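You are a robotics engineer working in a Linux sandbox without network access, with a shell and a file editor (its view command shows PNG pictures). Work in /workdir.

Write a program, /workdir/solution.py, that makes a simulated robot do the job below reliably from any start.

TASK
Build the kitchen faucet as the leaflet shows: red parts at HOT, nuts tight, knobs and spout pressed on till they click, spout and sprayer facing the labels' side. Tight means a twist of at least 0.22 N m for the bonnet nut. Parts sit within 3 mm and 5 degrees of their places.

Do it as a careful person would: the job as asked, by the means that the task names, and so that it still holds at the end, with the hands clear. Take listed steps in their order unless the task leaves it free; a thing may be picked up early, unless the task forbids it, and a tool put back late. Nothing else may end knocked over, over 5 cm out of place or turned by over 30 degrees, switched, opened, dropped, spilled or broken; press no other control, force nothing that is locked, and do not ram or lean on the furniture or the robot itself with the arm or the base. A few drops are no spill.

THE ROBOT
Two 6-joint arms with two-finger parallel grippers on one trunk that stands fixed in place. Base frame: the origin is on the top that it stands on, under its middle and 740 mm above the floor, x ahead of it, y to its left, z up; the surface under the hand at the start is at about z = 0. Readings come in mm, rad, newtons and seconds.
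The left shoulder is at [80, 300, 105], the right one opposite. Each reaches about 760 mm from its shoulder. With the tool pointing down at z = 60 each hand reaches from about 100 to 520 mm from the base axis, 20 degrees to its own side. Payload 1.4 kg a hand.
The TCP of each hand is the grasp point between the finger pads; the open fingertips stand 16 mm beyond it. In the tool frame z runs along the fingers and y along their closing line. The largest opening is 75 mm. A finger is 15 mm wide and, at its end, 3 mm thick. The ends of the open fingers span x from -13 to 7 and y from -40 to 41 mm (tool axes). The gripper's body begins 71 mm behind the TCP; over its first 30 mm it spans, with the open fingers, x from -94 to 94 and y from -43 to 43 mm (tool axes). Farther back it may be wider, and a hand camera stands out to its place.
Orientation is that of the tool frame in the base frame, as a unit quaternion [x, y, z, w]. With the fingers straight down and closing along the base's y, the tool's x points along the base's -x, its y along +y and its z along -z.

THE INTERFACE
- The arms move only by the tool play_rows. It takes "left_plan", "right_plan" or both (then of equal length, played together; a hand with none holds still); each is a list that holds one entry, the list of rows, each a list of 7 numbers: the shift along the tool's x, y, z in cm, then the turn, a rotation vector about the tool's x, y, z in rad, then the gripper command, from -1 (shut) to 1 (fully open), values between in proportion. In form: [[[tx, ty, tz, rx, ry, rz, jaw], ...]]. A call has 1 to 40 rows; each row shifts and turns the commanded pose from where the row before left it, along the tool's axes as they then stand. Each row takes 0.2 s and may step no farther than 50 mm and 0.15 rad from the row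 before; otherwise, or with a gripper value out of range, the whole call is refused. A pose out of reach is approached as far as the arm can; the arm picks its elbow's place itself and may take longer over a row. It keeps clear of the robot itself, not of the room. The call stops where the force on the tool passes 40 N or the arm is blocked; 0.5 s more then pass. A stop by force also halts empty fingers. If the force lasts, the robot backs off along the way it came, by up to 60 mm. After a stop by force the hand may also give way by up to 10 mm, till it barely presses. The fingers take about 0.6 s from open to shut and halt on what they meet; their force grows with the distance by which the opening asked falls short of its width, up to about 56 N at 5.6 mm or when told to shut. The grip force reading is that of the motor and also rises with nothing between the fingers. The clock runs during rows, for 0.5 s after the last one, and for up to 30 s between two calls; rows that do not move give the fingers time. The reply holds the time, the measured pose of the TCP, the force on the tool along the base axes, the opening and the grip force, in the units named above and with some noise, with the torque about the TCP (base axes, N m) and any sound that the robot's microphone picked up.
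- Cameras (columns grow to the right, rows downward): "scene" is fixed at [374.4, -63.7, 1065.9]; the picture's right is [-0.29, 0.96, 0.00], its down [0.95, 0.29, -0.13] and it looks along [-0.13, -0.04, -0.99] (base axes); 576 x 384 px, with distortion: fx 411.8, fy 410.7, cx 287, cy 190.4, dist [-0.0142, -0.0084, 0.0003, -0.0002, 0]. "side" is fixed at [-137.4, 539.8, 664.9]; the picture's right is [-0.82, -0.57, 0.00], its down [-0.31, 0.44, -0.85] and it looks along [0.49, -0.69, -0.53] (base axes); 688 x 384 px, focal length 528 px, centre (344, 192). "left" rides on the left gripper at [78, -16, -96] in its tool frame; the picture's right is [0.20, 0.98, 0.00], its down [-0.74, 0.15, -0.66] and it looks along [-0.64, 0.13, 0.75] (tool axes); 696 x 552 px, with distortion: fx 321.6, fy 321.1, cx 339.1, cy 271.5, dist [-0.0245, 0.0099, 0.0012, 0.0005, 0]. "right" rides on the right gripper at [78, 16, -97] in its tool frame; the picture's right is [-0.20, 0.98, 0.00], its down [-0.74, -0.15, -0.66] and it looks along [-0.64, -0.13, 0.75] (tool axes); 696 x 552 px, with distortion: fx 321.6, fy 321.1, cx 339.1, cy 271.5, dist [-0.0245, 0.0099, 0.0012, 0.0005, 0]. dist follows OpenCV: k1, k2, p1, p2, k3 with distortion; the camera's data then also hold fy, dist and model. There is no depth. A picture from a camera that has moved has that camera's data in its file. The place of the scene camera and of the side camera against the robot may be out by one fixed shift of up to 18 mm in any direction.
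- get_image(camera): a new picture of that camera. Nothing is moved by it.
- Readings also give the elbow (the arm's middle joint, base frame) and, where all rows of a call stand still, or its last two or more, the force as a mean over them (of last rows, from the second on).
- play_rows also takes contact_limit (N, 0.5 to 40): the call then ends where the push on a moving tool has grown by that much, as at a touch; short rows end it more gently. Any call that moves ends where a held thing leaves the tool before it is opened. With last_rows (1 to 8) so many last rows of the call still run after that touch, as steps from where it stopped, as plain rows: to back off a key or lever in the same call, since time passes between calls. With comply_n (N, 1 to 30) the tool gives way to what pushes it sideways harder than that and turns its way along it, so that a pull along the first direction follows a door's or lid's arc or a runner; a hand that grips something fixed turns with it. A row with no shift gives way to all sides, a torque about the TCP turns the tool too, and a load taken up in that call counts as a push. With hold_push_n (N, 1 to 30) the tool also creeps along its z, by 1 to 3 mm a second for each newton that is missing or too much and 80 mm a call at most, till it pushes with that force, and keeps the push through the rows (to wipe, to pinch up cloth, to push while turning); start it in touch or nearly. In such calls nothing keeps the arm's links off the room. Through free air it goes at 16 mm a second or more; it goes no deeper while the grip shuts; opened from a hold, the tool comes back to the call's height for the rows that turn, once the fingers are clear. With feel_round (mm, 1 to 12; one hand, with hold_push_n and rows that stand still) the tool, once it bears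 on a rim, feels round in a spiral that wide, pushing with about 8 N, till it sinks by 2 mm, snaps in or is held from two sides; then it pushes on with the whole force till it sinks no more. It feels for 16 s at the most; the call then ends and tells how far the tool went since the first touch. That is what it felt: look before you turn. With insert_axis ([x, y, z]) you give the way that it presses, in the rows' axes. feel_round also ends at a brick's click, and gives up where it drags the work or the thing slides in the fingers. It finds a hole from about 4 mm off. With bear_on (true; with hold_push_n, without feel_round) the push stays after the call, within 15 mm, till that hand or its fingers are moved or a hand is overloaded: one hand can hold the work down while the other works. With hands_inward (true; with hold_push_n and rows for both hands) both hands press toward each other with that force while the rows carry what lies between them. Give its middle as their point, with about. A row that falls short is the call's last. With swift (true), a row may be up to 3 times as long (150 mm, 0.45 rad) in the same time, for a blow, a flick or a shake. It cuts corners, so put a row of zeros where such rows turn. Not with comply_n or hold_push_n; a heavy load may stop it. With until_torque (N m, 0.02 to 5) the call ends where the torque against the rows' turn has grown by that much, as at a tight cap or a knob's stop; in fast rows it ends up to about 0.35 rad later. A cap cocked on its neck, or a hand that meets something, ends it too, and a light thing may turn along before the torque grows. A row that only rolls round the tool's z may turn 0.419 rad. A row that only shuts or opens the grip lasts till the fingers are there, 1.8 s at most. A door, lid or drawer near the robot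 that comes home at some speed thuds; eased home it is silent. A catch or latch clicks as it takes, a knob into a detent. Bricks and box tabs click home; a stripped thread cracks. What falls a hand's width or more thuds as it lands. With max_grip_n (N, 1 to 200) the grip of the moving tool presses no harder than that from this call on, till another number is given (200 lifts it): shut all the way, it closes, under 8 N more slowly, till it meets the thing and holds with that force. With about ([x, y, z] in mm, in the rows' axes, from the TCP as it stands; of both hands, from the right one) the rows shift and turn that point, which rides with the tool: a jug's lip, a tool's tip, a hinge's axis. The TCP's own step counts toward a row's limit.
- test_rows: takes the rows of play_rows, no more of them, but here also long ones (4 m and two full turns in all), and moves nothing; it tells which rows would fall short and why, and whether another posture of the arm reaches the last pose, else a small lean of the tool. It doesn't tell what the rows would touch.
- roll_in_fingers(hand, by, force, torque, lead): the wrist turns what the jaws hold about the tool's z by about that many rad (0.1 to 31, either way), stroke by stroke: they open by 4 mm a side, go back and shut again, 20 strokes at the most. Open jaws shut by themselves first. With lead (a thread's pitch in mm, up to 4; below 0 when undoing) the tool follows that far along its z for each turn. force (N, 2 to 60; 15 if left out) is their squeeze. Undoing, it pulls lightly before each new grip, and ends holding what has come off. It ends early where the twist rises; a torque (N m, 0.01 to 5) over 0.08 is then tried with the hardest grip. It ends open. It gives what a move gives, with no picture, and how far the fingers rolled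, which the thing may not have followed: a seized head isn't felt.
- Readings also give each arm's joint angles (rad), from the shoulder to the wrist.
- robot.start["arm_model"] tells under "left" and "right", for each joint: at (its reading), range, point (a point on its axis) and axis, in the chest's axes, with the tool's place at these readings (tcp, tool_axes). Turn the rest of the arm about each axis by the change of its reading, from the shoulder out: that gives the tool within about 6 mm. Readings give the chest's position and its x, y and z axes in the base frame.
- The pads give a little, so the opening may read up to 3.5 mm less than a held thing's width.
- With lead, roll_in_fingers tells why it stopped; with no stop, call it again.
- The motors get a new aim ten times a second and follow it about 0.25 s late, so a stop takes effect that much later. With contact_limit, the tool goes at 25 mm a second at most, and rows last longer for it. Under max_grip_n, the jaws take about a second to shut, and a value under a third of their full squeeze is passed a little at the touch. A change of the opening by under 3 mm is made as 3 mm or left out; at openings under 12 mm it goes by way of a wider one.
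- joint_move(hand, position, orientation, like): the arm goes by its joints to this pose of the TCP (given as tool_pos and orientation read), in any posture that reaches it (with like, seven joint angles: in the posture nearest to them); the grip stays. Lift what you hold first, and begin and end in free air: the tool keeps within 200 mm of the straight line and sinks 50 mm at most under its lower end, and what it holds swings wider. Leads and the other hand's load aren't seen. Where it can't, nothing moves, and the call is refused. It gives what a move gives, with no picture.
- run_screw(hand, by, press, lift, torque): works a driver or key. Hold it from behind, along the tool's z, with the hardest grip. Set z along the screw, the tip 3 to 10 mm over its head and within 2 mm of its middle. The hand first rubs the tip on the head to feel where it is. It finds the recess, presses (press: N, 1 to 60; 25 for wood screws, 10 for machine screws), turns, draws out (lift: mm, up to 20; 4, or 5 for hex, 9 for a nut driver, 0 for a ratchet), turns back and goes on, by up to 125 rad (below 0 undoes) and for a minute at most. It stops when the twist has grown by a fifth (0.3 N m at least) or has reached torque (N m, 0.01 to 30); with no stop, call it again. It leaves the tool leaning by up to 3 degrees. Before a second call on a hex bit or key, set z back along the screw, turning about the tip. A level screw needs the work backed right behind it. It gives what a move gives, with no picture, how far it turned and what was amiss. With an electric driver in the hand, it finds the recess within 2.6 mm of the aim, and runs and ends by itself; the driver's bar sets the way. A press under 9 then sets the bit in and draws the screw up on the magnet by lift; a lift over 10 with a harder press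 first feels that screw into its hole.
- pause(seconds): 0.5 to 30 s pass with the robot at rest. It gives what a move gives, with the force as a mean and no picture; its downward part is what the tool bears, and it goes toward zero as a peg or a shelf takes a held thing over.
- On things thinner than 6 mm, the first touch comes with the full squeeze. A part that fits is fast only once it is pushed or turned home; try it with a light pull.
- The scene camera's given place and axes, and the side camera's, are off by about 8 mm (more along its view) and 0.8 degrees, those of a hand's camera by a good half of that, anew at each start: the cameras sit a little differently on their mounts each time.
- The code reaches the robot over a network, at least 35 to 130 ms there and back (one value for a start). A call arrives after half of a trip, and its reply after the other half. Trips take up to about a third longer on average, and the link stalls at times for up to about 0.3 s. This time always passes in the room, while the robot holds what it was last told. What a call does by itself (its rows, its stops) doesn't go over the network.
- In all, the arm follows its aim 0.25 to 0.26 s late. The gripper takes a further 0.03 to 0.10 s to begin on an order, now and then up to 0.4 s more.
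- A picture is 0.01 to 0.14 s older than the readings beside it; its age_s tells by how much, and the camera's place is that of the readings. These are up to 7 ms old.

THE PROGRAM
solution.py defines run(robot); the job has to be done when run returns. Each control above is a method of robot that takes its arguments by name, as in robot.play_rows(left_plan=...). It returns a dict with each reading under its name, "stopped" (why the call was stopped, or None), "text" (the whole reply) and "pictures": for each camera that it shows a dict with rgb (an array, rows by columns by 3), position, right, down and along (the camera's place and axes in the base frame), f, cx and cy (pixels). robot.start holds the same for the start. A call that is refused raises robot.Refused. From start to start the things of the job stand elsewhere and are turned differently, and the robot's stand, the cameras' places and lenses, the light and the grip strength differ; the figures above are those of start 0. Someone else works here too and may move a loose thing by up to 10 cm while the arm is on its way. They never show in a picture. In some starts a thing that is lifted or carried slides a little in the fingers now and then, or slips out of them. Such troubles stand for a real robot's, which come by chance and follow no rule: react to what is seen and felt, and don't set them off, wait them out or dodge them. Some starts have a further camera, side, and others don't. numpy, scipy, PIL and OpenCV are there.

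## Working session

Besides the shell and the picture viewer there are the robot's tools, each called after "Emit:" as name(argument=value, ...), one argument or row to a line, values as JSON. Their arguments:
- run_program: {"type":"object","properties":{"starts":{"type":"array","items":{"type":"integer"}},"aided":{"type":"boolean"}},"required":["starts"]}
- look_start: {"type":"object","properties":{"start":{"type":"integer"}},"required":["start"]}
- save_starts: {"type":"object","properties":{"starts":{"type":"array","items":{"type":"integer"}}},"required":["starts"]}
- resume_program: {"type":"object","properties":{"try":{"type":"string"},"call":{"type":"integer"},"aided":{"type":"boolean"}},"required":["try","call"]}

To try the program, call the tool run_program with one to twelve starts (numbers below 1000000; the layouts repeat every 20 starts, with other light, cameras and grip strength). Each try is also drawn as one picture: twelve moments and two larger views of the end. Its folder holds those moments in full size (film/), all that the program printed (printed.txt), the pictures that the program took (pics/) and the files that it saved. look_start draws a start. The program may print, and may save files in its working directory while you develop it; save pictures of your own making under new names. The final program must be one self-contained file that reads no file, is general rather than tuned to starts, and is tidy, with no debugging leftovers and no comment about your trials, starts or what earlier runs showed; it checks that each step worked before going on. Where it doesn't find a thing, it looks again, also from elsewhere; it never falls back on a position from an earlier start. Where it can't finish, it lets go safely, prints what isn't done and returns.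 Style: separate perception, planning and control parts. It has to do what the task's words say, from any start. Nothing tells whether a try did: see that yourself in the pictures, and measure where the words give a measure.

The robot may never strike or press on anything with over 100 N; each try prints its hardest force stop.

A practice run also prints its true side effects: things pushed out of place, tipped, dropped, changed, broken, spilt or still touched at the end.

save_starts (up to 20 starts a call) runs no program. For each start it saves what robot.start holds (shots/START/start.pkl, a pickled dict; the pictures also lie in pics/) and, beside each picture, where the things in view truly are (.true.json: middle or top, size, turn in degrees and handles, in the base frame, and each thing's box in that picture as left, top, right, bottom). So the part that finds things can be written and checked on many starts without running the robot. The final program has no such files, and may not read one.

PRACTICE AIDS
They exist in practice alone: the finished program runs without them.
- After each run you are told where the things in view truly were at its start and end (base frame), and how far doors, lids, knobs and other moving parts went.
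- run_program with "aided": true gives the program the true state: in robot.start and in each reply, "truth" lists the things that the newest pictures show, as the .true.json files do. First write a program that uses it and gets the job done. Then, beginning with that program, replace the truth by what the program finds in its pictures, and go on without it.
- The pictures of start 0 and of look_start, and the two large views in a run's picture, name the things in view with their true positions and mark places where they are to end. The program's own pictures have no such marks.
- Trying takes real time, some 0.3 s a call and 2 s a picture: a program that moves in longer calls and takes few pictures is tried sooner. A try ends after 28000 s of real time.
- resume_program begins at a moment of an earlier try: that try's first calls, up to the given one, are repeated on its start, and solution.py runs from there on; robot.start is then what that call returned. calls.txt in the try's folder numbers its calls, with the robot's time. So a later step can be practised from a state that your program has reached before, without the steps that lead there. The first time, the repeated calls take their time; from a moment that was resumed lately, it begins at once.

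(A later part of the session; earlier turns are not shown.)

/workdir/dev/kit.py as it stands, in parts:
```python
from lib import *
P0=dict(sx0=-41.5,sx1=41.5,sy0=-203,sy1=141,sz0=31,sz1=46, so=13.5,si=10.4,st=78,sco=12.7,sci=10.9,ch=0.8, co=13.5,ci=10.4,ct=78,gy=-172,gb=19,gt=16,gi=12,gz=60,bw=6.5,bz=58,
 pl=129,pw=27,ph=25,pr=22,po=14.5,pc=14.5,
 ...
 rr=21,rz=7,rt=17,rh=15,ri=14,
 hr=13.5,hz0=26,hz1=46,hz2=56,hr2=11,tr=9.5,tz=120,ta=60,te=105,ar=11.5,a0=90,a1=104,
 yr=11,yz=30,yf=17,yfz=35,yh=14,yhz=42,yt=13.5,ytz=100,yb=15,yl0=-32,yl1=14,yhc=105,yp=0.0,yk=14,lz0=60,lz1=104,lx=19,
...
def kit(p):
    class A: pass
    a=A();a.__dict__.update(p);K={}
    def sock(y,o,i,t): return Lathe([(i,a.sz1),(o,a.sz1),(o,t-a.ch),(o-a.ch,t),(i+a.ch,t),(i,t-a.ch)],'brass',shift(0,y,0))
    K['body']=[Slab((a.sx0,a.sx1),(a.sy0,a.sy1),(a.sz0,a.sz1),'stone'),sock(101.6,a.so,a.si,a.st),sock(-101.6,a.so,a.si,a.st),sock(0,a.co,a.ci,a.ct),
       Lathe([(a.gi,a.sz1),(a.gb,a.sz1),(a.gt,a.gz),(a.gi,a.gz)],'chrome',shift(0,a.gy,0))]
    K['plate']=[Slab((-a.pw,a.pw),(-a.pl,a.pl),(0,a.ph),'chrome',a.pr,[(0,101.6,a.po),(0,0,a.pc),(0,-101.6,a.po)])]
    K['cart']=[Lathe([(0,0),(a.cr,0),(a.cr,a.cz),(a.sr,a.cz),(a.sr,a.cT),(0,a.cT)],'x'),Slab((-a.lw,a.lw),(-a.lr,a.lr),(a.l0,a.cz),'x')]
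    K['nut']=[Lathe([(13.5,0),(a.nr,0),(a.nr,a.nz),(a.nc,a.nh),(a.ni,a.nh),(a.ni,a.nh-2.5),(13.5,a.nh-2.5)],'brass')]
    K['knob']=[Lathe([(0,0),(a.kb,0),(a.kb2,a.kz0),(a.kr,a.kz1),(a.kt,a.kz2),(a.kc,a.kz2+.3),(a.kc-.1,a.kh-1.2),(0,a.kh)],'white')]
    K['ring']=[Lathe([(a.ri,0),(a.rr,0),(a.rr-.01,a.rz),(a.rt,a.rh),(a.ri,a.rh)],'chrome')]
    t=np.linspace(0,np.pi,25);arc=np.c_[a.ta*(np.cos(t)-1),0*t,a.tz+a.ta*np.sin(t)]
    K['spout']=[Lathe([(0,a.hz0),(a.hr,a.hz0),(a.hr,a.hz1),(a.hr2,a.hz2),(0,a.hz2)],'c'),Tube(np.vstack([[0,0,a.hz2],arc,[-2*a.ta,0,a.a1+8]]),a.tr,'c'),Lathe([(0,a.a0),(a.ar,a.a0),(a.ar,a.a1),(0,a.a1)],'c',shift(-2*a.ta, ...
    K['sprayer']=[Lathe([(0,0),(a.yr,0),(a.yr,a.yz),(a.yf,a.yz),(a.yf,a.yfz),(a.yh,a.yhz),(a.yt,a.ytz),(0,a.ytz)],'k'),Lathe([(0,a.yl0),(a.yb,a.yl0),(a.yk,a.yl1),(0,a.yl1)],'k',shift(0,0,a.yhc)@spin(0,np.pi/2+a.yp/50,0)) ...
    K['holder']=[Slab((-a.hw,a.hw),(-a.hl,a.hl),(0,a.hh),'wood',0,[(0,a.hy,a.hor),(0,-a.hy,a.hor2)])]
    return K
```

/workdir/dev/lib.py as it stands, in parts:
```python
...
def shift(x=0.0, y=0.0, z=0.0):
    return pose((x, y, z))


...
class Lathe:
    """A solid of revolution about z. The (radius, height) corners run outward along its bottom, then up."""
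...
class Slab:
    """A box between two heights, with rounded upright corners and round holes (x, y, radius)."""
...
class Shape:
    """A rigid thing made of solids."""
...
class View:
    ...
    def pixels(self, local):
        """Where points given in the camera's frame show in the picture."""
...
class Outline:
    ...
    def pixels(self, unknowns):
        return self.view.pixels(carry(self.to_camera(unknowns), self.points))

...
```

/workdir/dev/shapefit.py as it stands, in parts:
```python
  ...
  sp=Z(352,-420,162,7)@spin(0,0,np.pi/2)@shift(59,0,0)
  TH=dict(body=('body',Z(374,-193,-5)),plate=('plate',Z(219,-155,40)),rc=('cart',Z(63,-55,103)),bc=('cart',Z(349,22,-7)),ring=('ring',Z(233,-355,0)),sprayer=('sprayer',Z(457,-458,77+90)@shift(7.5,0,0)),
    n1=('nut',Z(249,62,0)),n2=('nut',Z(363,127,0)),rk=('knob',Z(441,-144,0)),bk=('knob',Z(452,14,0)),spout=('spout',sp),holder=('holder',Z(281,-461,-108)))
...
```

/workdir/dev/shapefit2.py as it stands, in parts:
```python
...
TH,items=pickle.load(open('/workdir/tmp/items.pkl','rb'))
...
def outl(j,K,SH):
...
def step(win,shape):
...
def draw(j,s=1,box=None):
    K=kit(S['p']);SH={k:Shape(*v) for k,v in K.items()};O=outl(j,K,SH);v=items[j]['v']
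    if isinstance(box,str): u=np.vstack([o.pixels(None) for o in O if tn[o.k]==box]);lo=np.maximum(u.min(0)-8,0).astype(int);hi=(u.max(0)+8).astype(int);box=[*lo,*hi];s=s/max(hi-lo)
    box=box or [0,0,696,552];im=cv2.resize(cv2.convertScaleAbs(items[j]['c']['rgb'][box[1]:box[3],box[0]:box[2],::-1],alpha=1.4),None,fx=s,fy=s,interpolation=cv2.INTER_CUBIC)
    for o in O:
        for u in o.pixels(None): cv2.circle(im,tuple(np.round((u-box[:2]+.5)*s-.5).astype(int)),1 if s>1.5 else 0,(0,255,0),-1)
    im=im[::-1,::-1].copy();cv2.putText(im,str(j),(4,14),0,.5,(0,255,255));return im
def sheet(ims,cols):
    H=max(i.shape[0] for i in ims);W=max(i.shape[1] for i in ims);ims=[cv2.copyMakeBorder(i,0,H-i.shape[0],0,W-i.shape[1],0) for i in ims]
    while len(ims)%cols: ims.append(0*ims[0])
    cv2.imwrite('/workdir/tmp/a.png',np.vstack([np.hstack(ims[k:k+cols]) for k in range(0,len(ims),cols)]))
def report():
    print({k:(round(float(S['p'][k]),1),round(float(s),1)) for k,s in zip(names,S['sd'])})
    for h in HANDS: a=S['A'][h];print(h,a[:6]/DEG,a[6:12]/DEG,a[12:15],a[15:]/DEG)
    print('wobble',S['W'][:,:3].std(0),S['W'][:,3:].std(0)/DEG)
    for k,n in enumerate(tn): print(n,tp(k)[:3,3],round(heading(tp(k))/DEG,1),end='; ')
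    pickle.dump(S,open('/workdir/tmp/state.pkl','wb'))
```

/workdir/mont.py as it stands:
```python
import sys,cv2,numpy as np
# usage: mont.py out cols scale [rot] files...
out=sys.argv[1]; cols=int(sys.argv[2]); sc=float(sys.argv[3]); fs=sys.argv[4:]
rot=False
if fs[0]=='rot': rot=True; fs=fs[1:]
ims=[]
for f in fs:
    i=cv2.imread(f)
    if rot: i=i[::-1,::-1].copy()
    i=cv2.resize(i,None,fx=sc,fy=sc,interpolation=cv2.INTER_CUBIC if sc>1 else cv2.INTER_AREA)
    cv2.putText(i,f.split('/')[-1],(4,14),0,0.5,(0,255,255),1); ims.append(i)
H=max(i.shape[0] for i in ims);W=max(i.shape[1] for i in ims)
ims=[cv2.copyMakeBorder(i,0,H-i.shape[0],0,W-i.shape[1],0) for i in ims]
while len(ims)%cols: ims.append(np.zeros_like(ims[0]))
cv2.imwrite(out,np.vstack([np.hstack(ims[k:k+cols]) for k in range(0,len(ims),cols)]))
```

View /workdir/tmp/a.png

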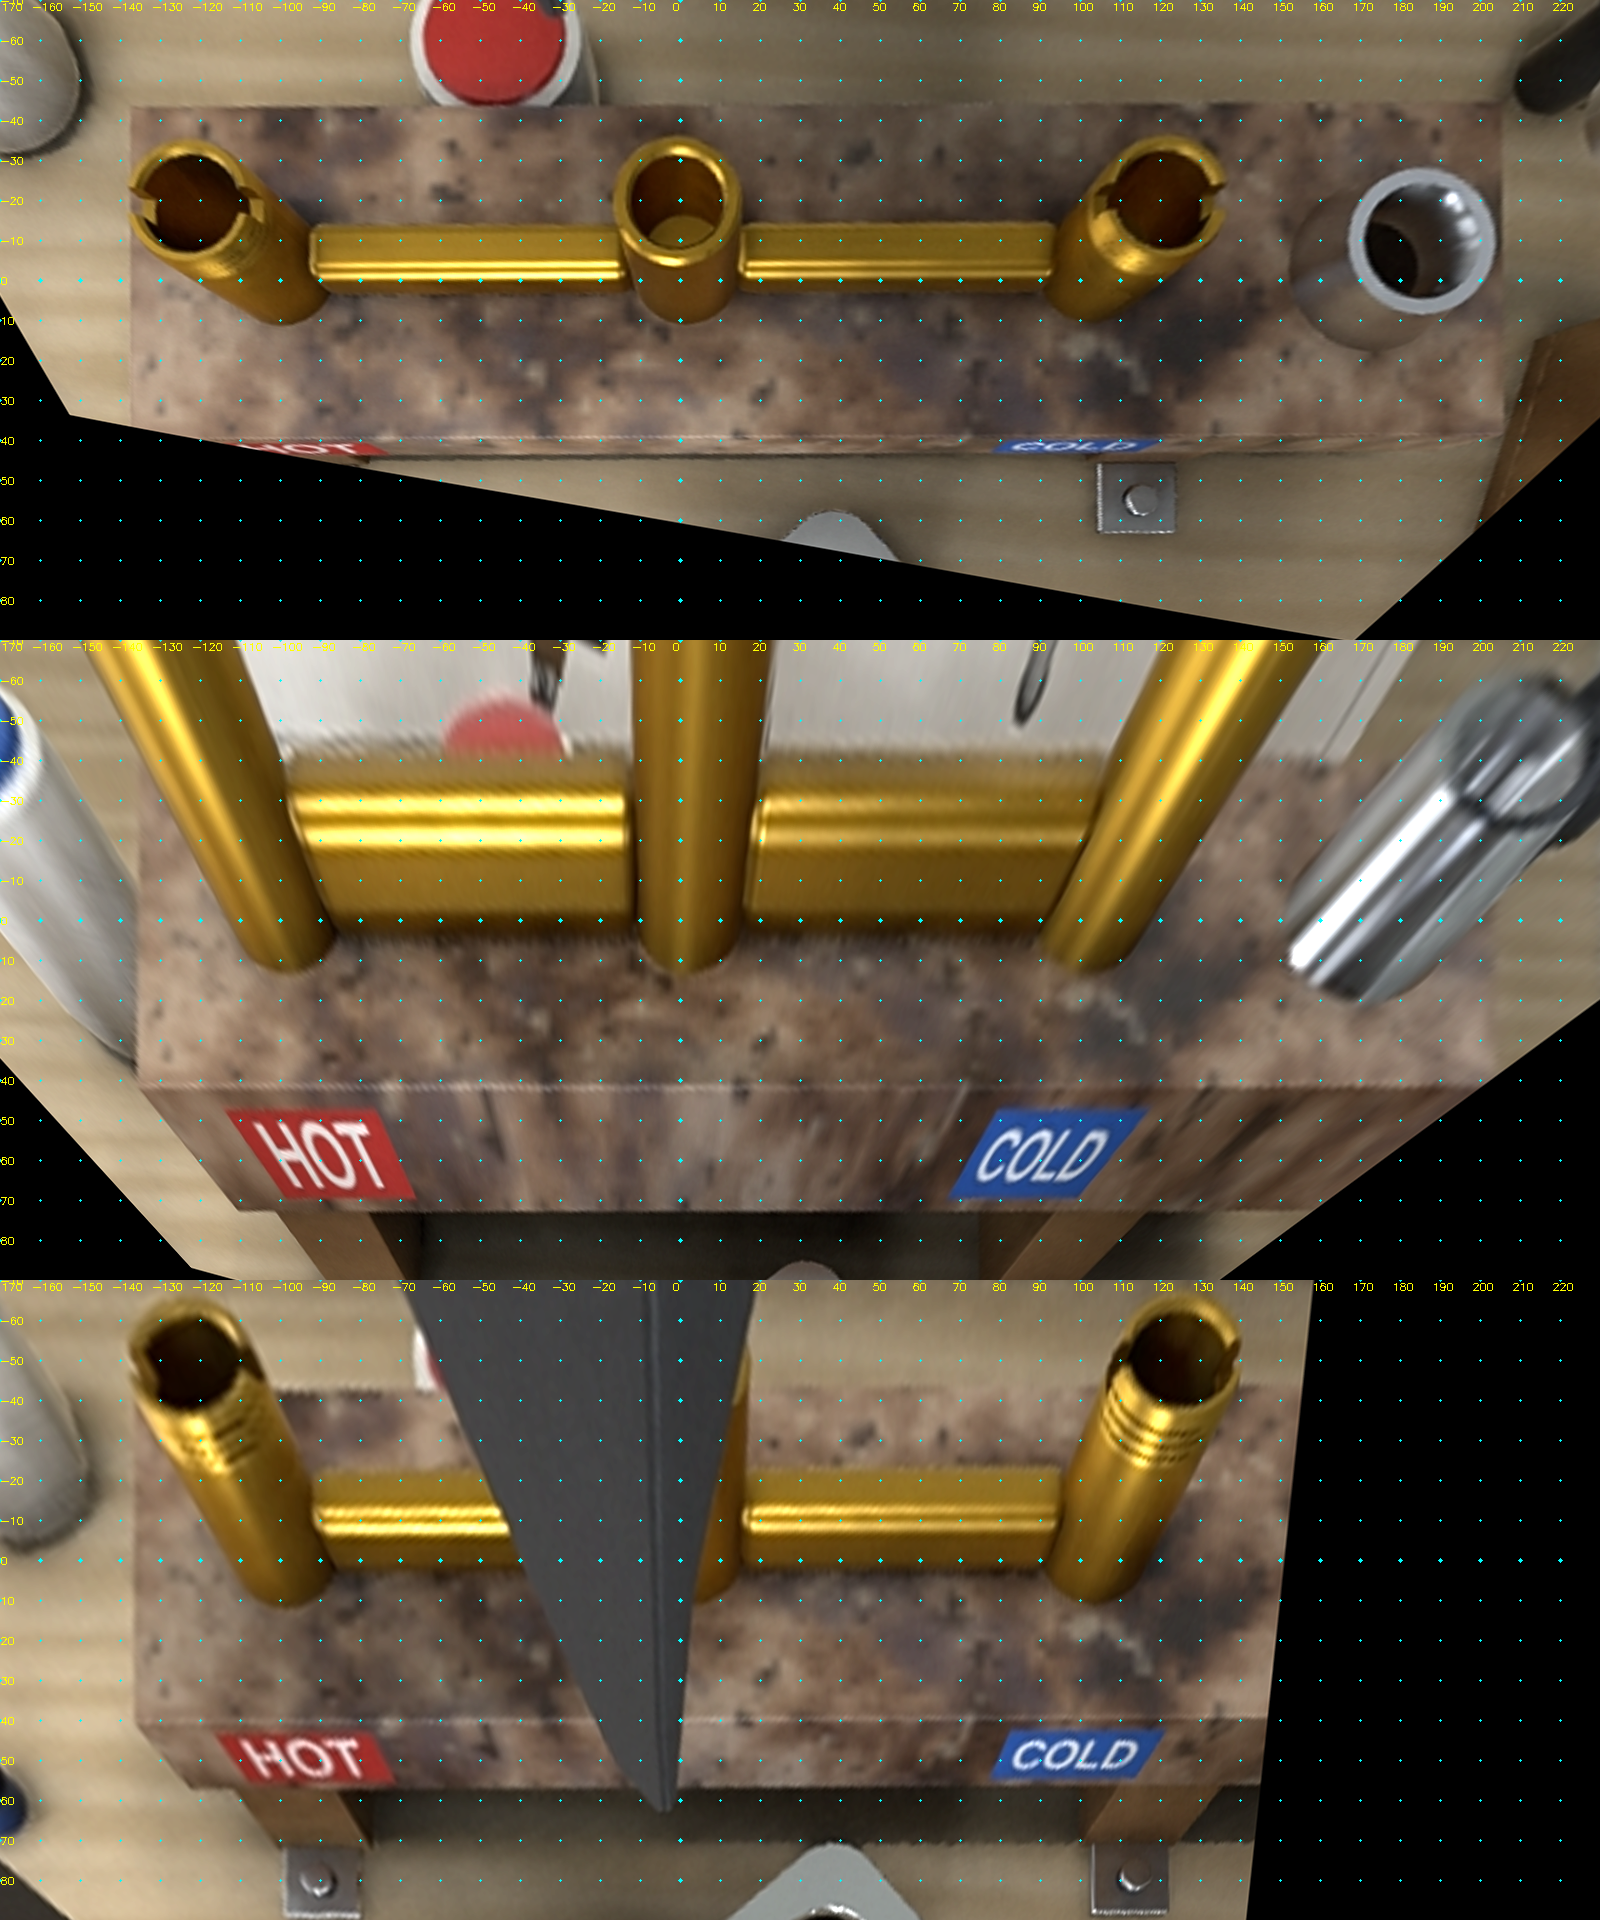

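```bash
cd /workdir/dev; sed -i "s/Z(374,-193,-5)/Z(374.5,-194,0)/" shapefit.py; sed -i "s/sy0=-203,sy1=141,sz0=31/sy0=-204,sy1=139,sz0=26/" kit.py; python3 shapefit.py >/dev/null; time python3 - <<'E'
from shapefit2 import *
S['T'][0]=0
for w in (5,4,3): step(w,False)
for w in (5,4,4,3,3,2,2): step(w,True)
report()
def best(n,k):
    K=kit(S['p']);SH={k:Shape(*v) for k,v in K.items()};c=[]
    for j in range(N):
        for o in outl(j,K,SH):
            if tn[o.k]==n: u=o.pixels(None);c.append((np.ptp(u,axis=0).prod()*(o.keep.mean()),j))
    return [j for _,j in sorted(c)[::-1][:k]]
sheet([draw(j,380,n) for n in ('bc','n1','bk','ring','sprayer','spout') for j in best(n,3)],6)
E
```

```text
5 {'body': 1.2, 'plate': 0.51, 'sprayer': 1.11, 'rk': 1.02, 'bk': 0.99, 'spout': 1.2, 'holder': 0.24, 'bc': 0.63, 'ring': 1.08, 'n2': 0.5, 'n1': 0.4, 'rc': 0.99}
4 {'body': 0.91, 'plate': 0.5, 'sprayer': 1.02, 'rk': 0.95, 'bk': 0.94, 'spout': 0.95, 'holder': 0.24, 'bc': 0.6, 'ring': 1.02, 'n2': 0.45, 'n1': 0.41, 'rc': 0.88}
3 {'body': 0.77, 'plate': 0.48, 'sprayer': 0.93, 'rk': 0.87, 'bk': 0.88, 'spout': 0.82, 'holder': 0.23, 'bc': 0.6, 'ring': 0.96, 'n2': 0.43, 'n1': 0.41, 'rc': 0.9}
5 {'body': 0.93, 'plate': 0.52, 'sprayer': 1.12, 'rk': 1.04, 'bk': 1.03, 'spout': 1.09, 'holder': 0.24, 'bc': 0.66, 'ring': 1.06, 'n2': 0.46, 'n1': 0.42, 'rc': 0.98}
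4 {'body': 0.44, 'plate': 0.41, 'sprayer': 0.43, 'rk': 0.36, 'bk': 0.52, 'spout': 0.47, 'holder': 0.1, 'bc': 0.42, 'ring': 0.27, 'n1': 0.21, 'n2': 0.2, 'rc': 0.51}
4 {'body': 0.31, 'plate': 0.38, 'sprayer': 0.35, 'rk': 0.18, 'bk': 0.33, 'spout': 0.34, 'holder': 0.1, 'bc': 0.32, 'ring': 0.22, 'n1': 0.18, 'n2': 0.19, 'rc': 0.4}
3 {'body': 0.23, 'plate': 0.36, 'sprayer': 0.28, 'rk': 0.17, 'bk': 0.3, 'spout': 0.29, 'holder': 0.09, 'bc': 0.29, 'ring': 0.19, 'n1': 0.17, 'n2': 0.2, 'rc': 0.42}
3 {'body': 0.22, 'plate': 0.34, 'sprayer': 0.26, 'rk': 0.17, 'bk': 0.29, 'spout': 0.28, 'holder': 0.09, 'bc': 0.3, 'ring': 0.18, 'n1': 0.18, 'n2': 0.22, 'rc': 0.52}
2 {'body': 0.24, 'plate': 0.33, 'sprayer': 0.25, 'rk': 0.17, 'bk': 0.28, 'spout': 0.26, 'holder': 0.09, 'bc': 0.29, 'ring': 0.18, 'n1': 0.17, 'n2': 0.21, 'rc': 0.53}
2 {'body': 0.24, 'plate': 0.32, 'sprayer': 0.24, 'rk': 0.17, 'bk': 0.27, 'spout': 0.27, 'holder': 0.09, 'bc': 0.28, 'ring': 0.17, 'n1': 0.19, 'n2': 0.22, 'rc': 0.67}
{'sx0': (-42.1, 0.0), 'sx1': (41.7, 0.0), 'sy0': (-204.9, 0.1), 'sy1': (140.0, 0.1), 'sz0': (24.4, 0.1), 'sz1': (43.7, 0.1), 'so': (13.3, 0.0), 'si': (9.9, 0.1), 'st': (77.5, 0.2), 'sco': (12.7, 2.5), 'sci': (10.9, 2.5), 'ch': (0.8, 0.2), 'co': (13.3, 0.0), 'ci': (9.9, 0.1), 'ct': (78.0, 0.2), 'gy': (-172.1, 0.1), 'gb': (20.8, 0.1), 'gt': (17.0, 0.0), 'gi': (13.4, 0.0), 'gz': (58.0, 0.1), 'bw': (6.5, 2.5), 'bz': (58.0, 2.5), 'pl': (129.1, 0.1), 'pw': (26.8, 0.0), 'ph': (24.4, 0.1), 'pr': (13.8, 0.2), 'po': (14.2, 0.0), 'pc': (14.4, 0.1), 'cr': (9.8, 0.0), 'cz': (25.5, 0.1), 'sr': (5.9, 0.0), 'cT': (51.9, 0.1), 'o0': (7.0, 2.5), 'o1': (9.5, 2.5), 'lw': (1.9, 0.1), 'lr': (12.7, 0.2), 'l0': (21.1, 0.3), 'nr': (17.2, 0.1), 'nh': (11.6, 0.1), 'ni': (6.6, 0.1), 'nc': (16.9, 0.0), 'nz': (9.7, 1.5), 'kb': (19.8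, 0.1), 'kb2': (23.6, 0.1), 'kz0': (6.0, 0.3), 'kr': (23.8, 0.1), 'kz1': (27.2, 0.7), 'kt': (22.5, 0.0), 'kz2': (33.0, 0.1), 'kc': (18.9, 0.0), 'kh': (35.1, 0.1), 'rr': (22.0, 0.1), 'rz': (8.3, 0.3), 'rt': (17.9, 0.1), 'rh': (14.6, 0.2), 'ri': (14.1, 0.1), 'hr': (13.2, 0.1), 'hz0': (24.6, 0.3), 'hz1': (43.6, 0.8), 'hz2': (50.6, 0.3), 'hr2': (9.7, 0.2), 'tr': (9.4, 0.0), 'tz': (117.9, 0.3), 'ta': (59.9, 0.1), 'te': (105.0, 2.5), 'ar': (10.9, 0.1), 'a0': (92.0, 0.5), 'a1': (102.8, 0.4), 'yr': (10.1, 0.1), 'yz': (28.5, 0.3), 'yf': (15.0, 0.2), 'yfz': (33.9, 1.2), 'yh': (13.3, 0.1), 'yhz': (39.8, 1.3), 'yt': (14.5, 0.2), 'ytz': (102.2, 0.4), 'yb': (16.7, 0.1), 'yl0': (-27.5, 0.3), 'yl1': (12.9, 0.3), 'yhc': (103.9, 0.2), 'yp': (-9.0, 0.3), 'yk': (13.0, 0.2), 'lz0': (60.0, 2.5), 'lz1': (104.0, 2.5), 'lx': (19.0, 2.5), 'hw': (35.0, 0.1), 'hl': (84.7, 0.1), 'hh': (29.3, 0.1), 'hy': (54.6, 0.2), 'hor': (12.2, 0.9), 'hor2': (11.2, 0.1)}
left [ 0.39  1.32 -2.53  1.59 -0.65  2.  ] [ 0.   -0.22  1.8   0.94  0.18  0.  ] [ 4.27 -0.56 -7.35] [ 0.96  0.5  -0.28]
right [ 0.31 -1.    0.91 -0.99  0.28 -1.75] [ 0.    0.51 -0.12  0.92  1.53  0.  ] [ 0.64 -0.06 -4.38] [ 0.15 -0.17 -0.04]
wobble [0.45 0.53 0.35] [0.09 0.08 0.13]
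body [ 374.98 -195.25   -0.  ] 0.1; plate [ 218.72 -155.26    0.05] 40.4; rc [ 61.74 -55.51   0.03] 103.0; bc [347.83  21.7    0.05] -6.9; ring [ 233.36 -355.77    0.03] 0.0; sprayer [ 451.21 -456.63    0.  ] 167.6; n1 [247.64  61.75   0.01] -0.0; n2 [362.06 127.4   -0.12] 0.0; rk [ 441.17 -143.97    0.03] -0.0; bk [451.07  13.78  -0.01] 0.0; spout [ 333.43 -477.88    6.93] -108.0; holder [ 281.27 -460.82   -0.05] -107.8; 
real	1m9.633s
user	1m11.204s
sys	0m0.188s
```

View /workdir/tmp/a.png

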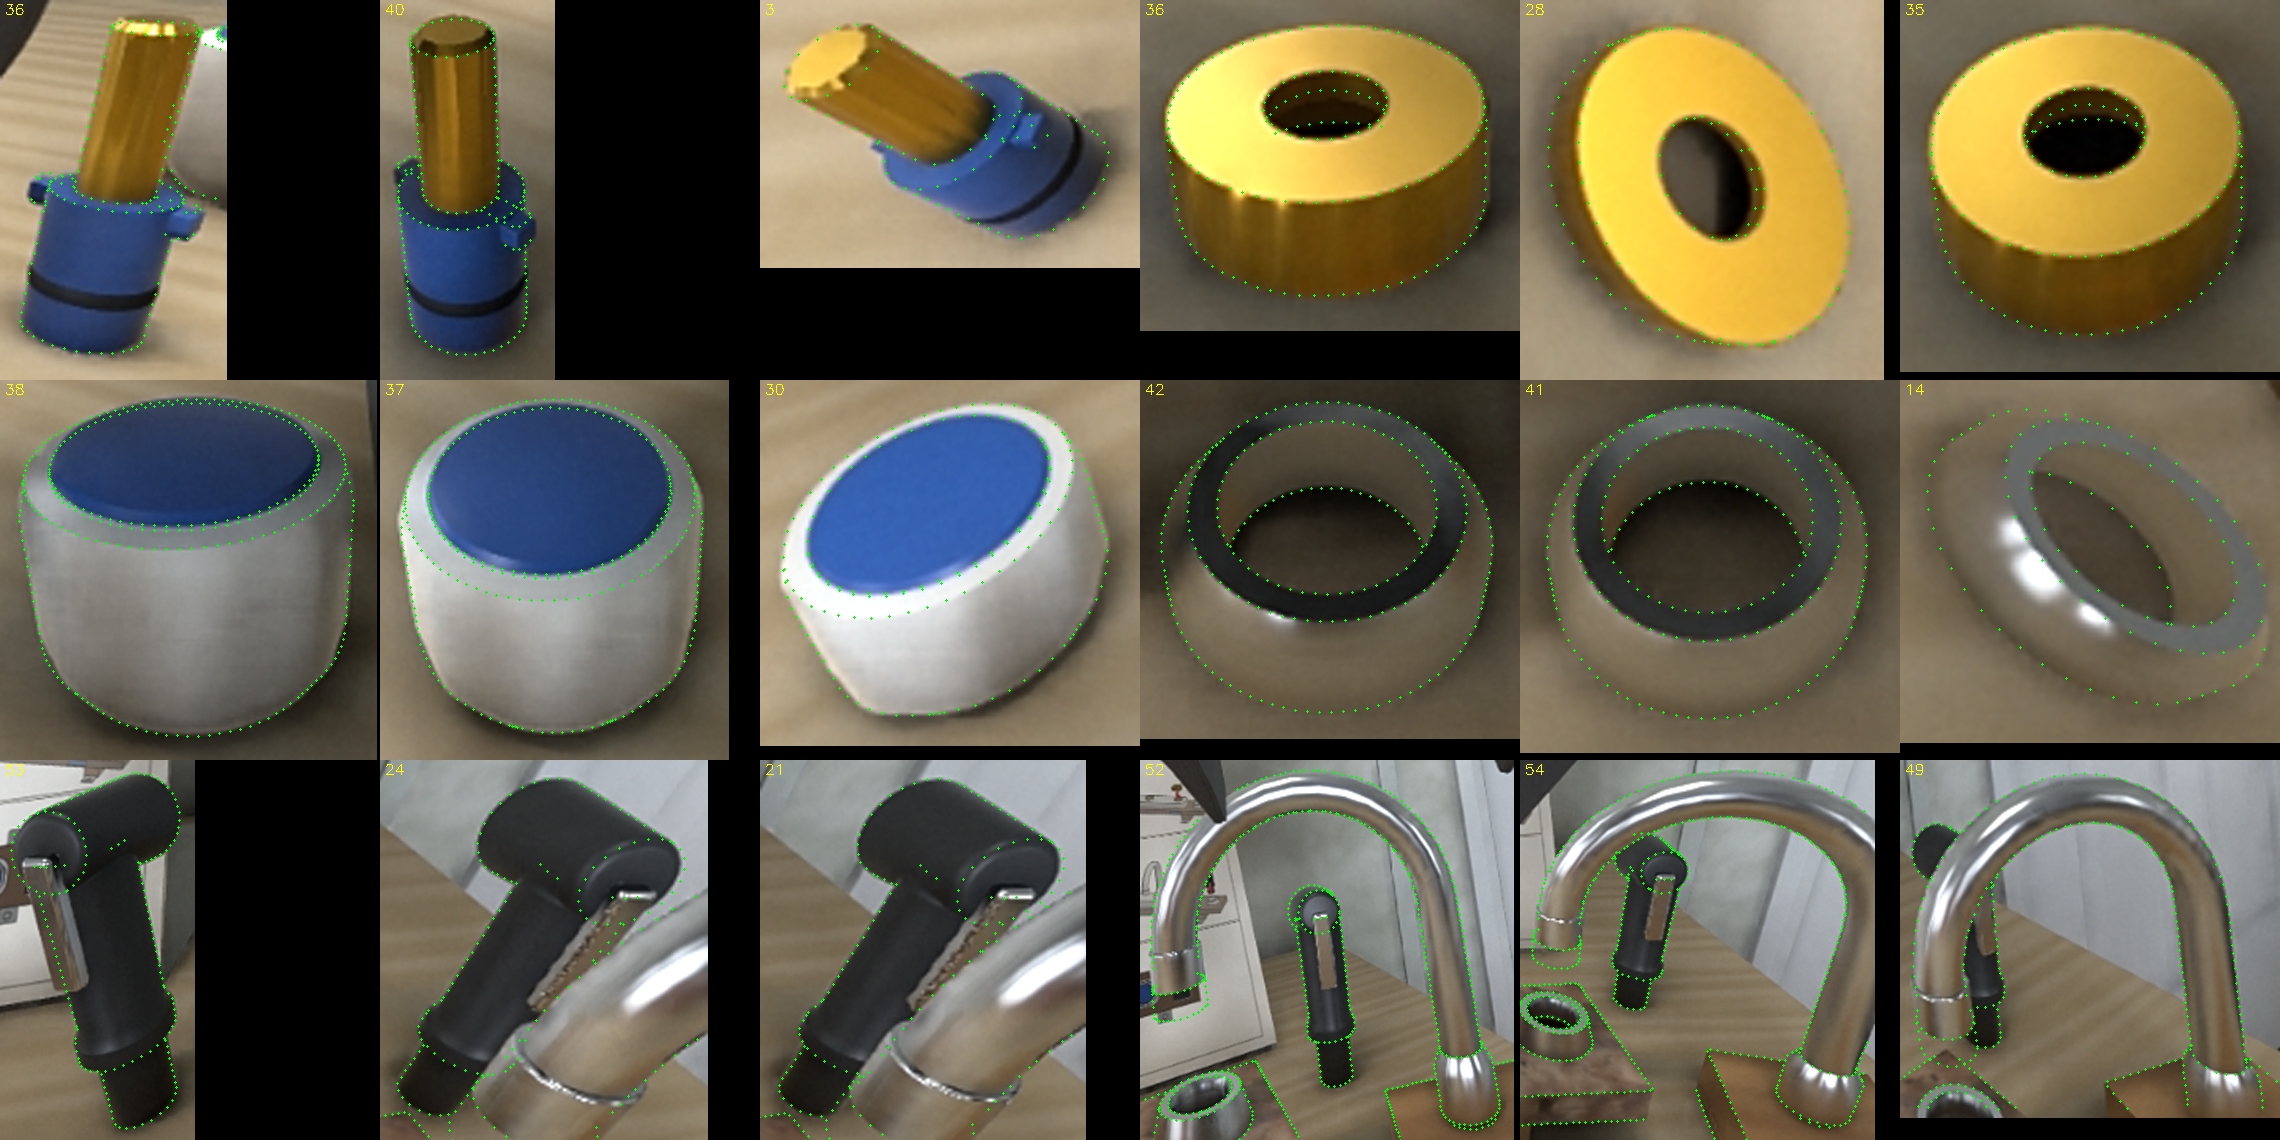

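```bash
cd /workdir/dev; python3 - <<'E'
s=open('kit.py').read()
s=s.replace("shift(0,a.gy,0))]","shift(0,a.gy,0))]+[Slab((a.sx0-.05,a.sx0+1),(y-a.lbw,y+a.lbw),(a.lb0,a.lb1),'red') for y in (a.lby,-a.lby)]")
s=s.replace("hw=35,","lbw=20,lby=101.6,lb0=26,lb1=41,sc=5,cT0=52,lvw=4,lx0=15,hw=35,")
s=s.replace("(a.sr,a.cT),(0,a.cT)],'x'),","(a.sr,a.cT0),(a.sc,a.cT),(0,a.cT)],'x'),Lathe([(0,a.o0),(a.cr+.1,a.o0),(a.cr+.1,a.o1),(0,a.o1)],'k'),")
s=s.replace("a.yp/50,0))]","a.yp/50,0)),Slab((a.lx0,a.lx),(-a.lvw,a.lvw),(a.lz0,a.lz1),'c')]").replace("a0=90,a1=104","a0=102,a1=116").replace("[-2*a.ta,0,a.a1+8]","[-2*a.ta,0,a.a1-3]")
s=s.replace("a.yp/50","a.yp/200").replace("yp=0.0","yp=-36.").replace("pr=22","pr=14")
open('kit.py','w').write(s)
E
time python3 - <<'E'
from shapefit2 import *
S['p'].update(a0=102,a1=116,yp=-36,cT=54)
for w in (4,3,3,2,2): step(w,True)
report()
def best(n,k):
    K=kit(S['p']);SH={k:Shape(*v) for k,v in K.items()};c=[]
    for j in range(N):
        for o in outl(j,K,SH):
            if tn[o.k]==n: u=o.pixels(None);c.append((np.ptp(u,axis=0).prod()*(o.keep.mean()),j))
    return [j for _,j in sorted(c)[::-1][:k]]
sheet([draw(j,1000,n)[:500] for n,j in (('body',0),('body',11),('plate',55),('plate',57),('body',45),('spout',47))],2)
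E
```

```text
4 {'body': 0.26, 'plate': 0.33, 'sprayer': 0.25, 'rk': 0.18, 'bk': 0.3, 'spout': 0.36, 'holder': 0.1, 'bc': 0.42, 'ring': 0.17, 'n1': 0.19, 'n2': 0.24, 'rc': 0.74}
3 {'body': 0.25, 'plate': 0.34, 'sprayer': 0.24, 'rk': 0.17, 'bk': 0.29, 'spout': 0.25, 'holder': 0.1, 'bc': 0.28, 'ring': 0.17, 'n1': 0.17, 'n2': 0.21, 'rc': 0.36}
3 {'body': 0.24, 'plate': 0.34, 'sprayer': 0.24, 'rk': 0.17, 'bk': 0.29, 'spout': 0.23, 'holder': 0.11, 'bc': 0.23, 'ring': 0.18, 'n1': 0.18, 'n2': 0.22, 'rc': 0.37}
2 {'body': 0.24, 'plate': 0.33, 'sprayer': 0.24, 'rk': 0.17, 'bk': 0.28, 'spout': 0.22, 'holder': 0.1, 'bc': 0.23, 'ring': 0.18, 'n1': 0.18, 'n2': 0.22, 'rc': 0.38}
2 {'body': 0.24, 'plate': 0.32, 'sprayer': 0.24, 'rk': 0.17, 'bk': 0.28, 'spout': 0.22, 'holder': 0.1, 'bc': 0.23, 'ring': 0.17, 'n1': 0.19, 'n2': 0.23, 'rc': 0.47}
{'sx0': (-42.1, 0.0), 'sx1': (41.7, 0.0), 'sy0': (-204.9, 0.1), 'sy1': (139.9, 0.1), 'sz0': (24.4, 0.1), 'sz1': (43.7, 0.1), 'so': (13.3, 0.0), 'si': (10.3, 0.1), 'st': (77.9, 0.1), 'sco': (12.7, 2.5), 'sci': (10.9, 2.5), 'ch': (0.8, 0.1), 'co': (13.3, 0.0), 'ci': (10.0, 0.1), 'ct': (78.0, 0.1), 'gy': (-172.1, 0.1), 'gb': (20.9, 0.0), 'gt': (17.0, 0.0), 'gi': (13.4, 0.0), 'gz': (58.0, 0.1), 'bw': (6.5, 2.5), 'bz': (58.0, 2.5), 'pl': (129.0, 0.1), 'pw': (26.8, 0.0), 'ph': (24.3, 0.1), 'pr': (13.6, 0.3), 'po': (14.2, 0.0), 'pc': (14.4, 0.1), 'cr': (9.8, 0.0), 'cz': (25.5, 0.1), 'sr': (5.9, 0.0), 'cT': (53.0, 0.3), 'o0': (8.1, 0.1), 'o1': (8.1, 0.1), 'lw': (1.9, 0.1), 'lr': (12.7, 0.2), 'l0': (21.0, 0.3), 'nr': (17.2, 0.1), 'nh': (11.5, 0.1), 'ni': (6.6, 0.1), 'nc': (16.9, 0.0), 'nz': (9.5, 1.5), 'kb': (19.9, 0.1), 'kb2': (23.6, 0.1), 'kz0': (5.9, 0.3), 'kr': (23.8, 0.1), 'kz1': (27.2, 0.8), 'kt': (22.5, 0.0), 'kz2': (32.9, 0.1), 'kc': (18.9, 0.0), 'kh':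 (35.1, 0.1), 'rr': (22.0, 0.1), 'rz': (8.3, 0.3), 'rt': (17.9, 0.1), 'rh': (14.6, 0.2), 'ri': (14.1, 0.1), 'hr': (13.2, 0.1), 'hz0': (24.6, 0.3), 'hz1': (43.7, 0.8), 'hz2': (50.5, 0.3), 'hr2': (9.7, 0.2), 'tr': (9.4, 0.0), 'tz': (117.9, 0.3), 'ta': (59.9, 0.1), 'te': (105.0, 2.5), 'ar': (11.0, 0.0), 'a0': (102.8, 0.4), 'a1': (117.9, 0.4), 'yr': (10.1, 0.1), 'yz': (28.4, 0.3), 'yf': (15.0, 0.2), 'yfz': (33.9, 1.2), 'yh': (13.2, 0.1), 'yhz': (39.8, 1.3), 'yt': (14.5, 0.2), 'ytz': (100.9, 0.5), 'yb': (16.7, 0.1), 'yl0': (-27.4, 0.3), 'yl1': (12.5, 0.3), 'yhc': (104.2, 0.2), 'yp': (-38.8, 1.2), 'yk': (12.5, 0.1), 'lz0': (61.3, 0.5), 'lz1': (104.7, 0.3), 'lx': (18.2, 0.5), 'lbw': (20.0, 2.5), 'lby': (101.6, 2.5), 'lb0': (26.7, 0.1), 'lb1': (40.9, 0.1), 'sc': (4.8, 0.4), 'cT0': (51.5, 0.3), 'lvw': (4.9, 0.4), 'lx0': (15.0, 0.7), 'hw': (35.0, 0.1), 'hl': (84.7, 0.1), 'hh': (29.3, 0.1), 'hy': (54.7, 0.2), 'hor': (14.0, 0.3), 'hor2': (11.2, 0.1)}
left [ 0.39  1.3  -2.53  1.57 -0.65  1.99] [ 0.   -0.21  1.83  0.94  0.18  0.  ] [ 4.23 -0.56 -7.37] [ 0.96  0.5  -0.27]
right [ 0.31 -1.    0.93 -1.    0.28 -1.75] [ 0.    0.51 -0.13  0.94  1.52  0.  ] [ 0.65 -0.06 -4.36] [ 0.15 -0.17 -0.04]
wobble [0.45 0.53 0.35] [0.09 0.08 0.13]
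body [ 374.98 -195.25    0.  ] 0.1; plate [ 218.76 -155.27    0.03] 40.4; rc [ 61.43 -55.46   0.04] 103.0; bc [347.82  21.68   0.03] -6.9; ring [ 233.38 -355.78    0.03] 0.0; sprayer [ 451.22 -456.64   -0.  ] 167.7; n1 [247.66  61.73   0.  ] 0.0; n2 [362.08 127.36  -0.12] -0.0; rk [ 441.18 -143.99    0.03] -0.0; bk [451.08  13.76  -0.01] 0.0; spout [ 333.49 -477.9     6.94] -108.0; holder [ 281.31 -460.81   -0.06] -107.8; 
real	0m43.839s
user	0m44.601s
sys	0m0.360s
```

View /workdir/tmp/a.png

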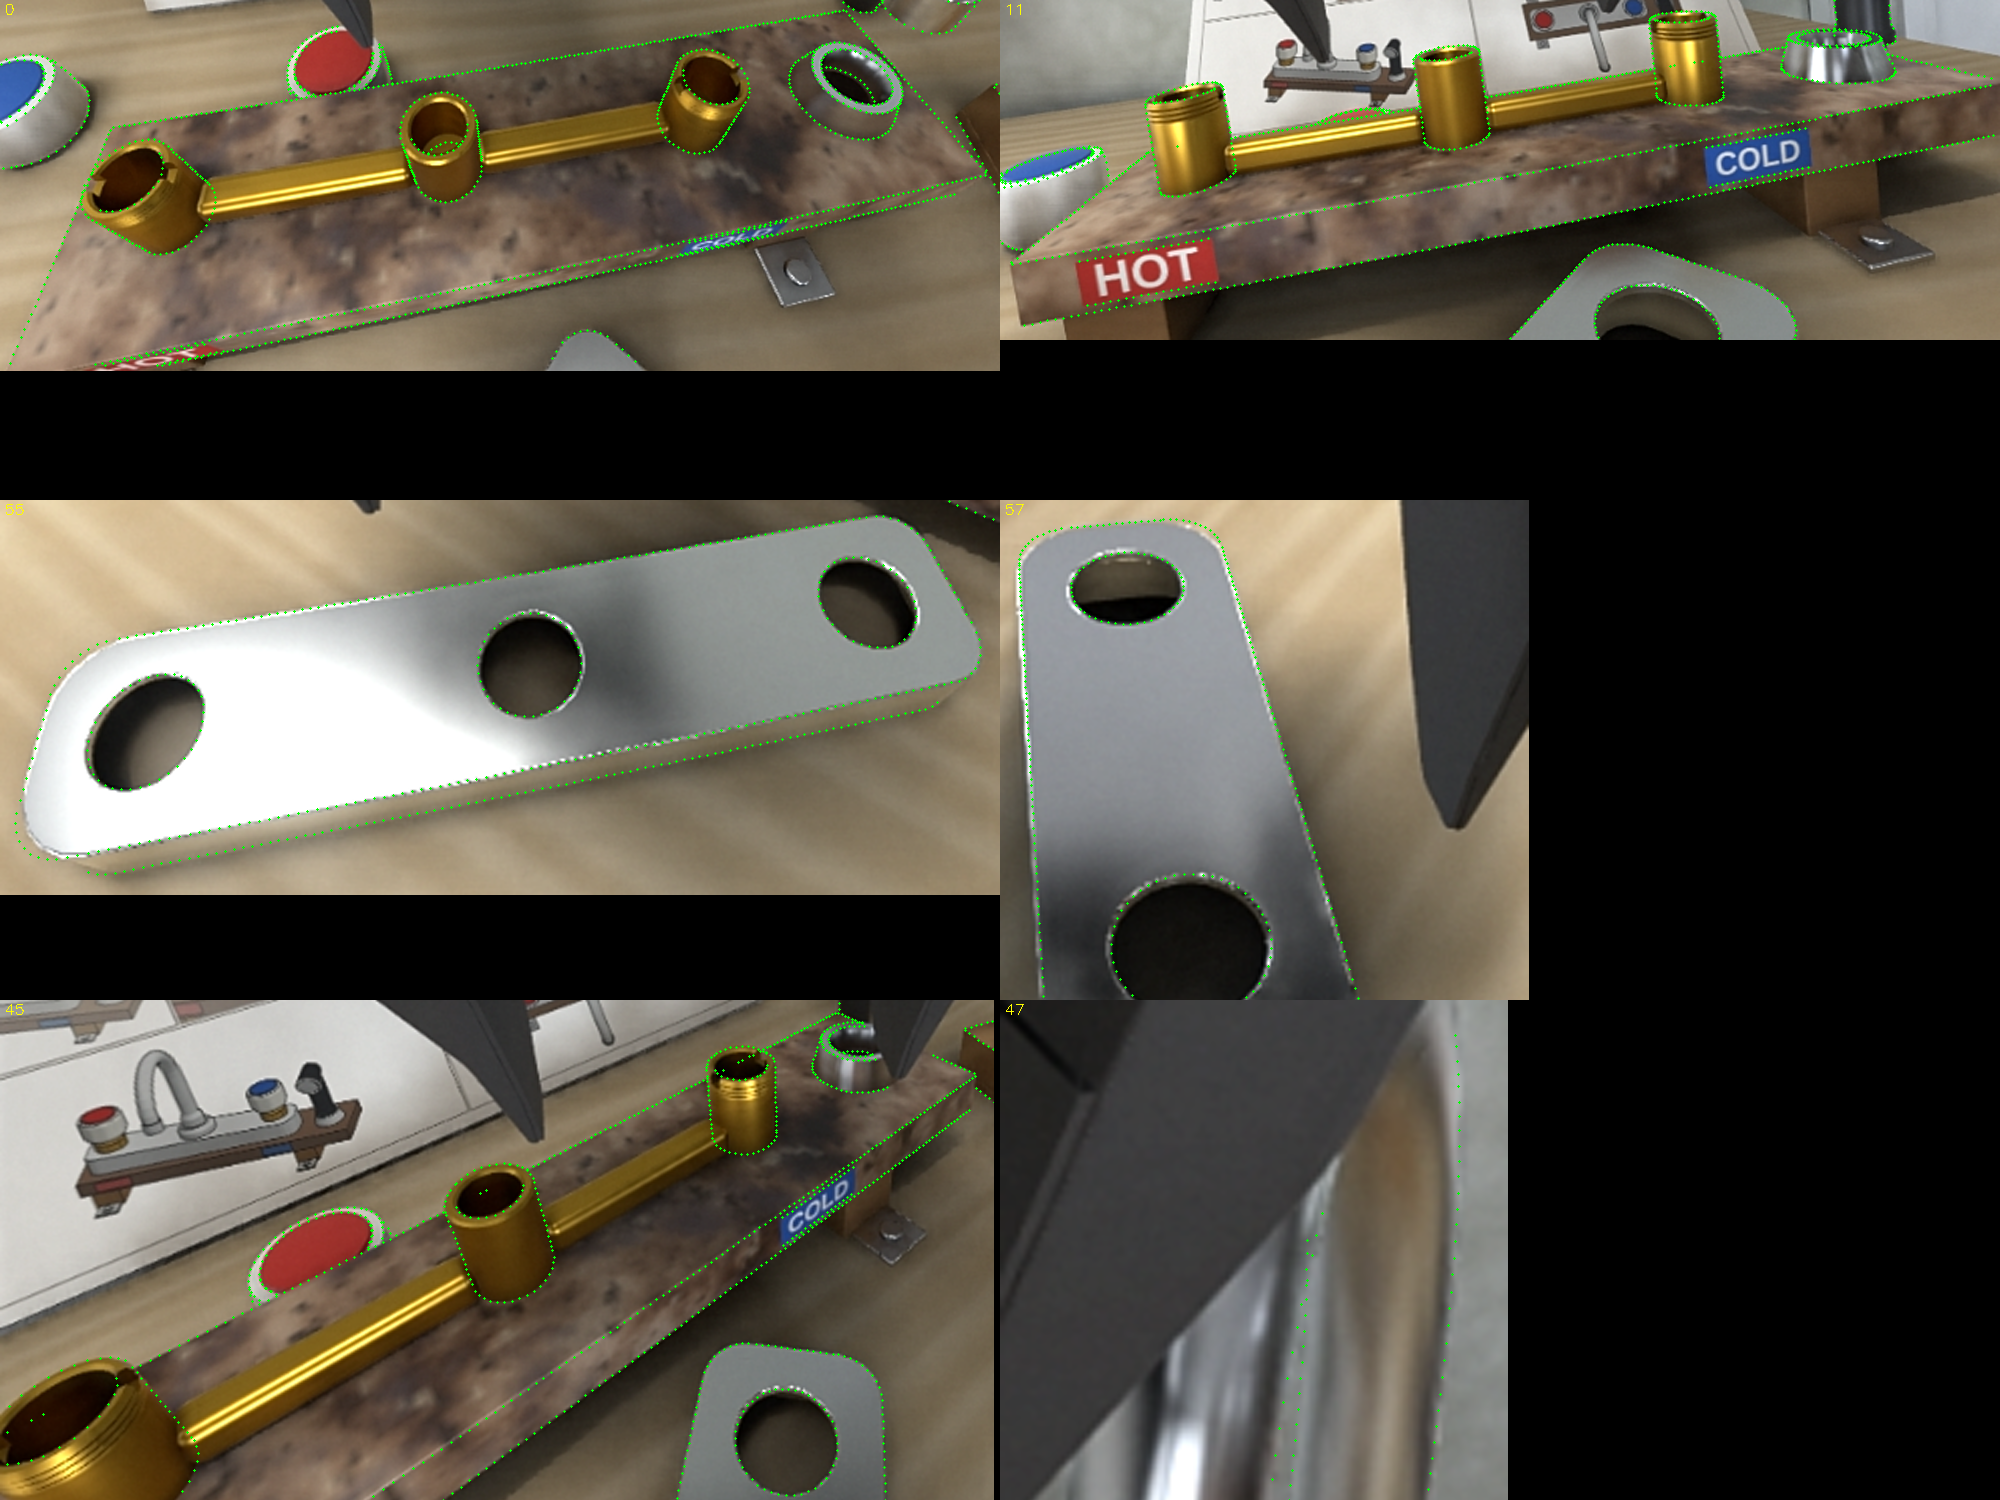

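```bash
cd /workdir
python3 mont.py tmp/a.png 4 0.9 $(for i in 1 2 4 5 6 7 8 9 10 11 12 13 14 15 16 17; do echo shots/$i/pics/000_scene.png; done)
```

```text
(no output)
```

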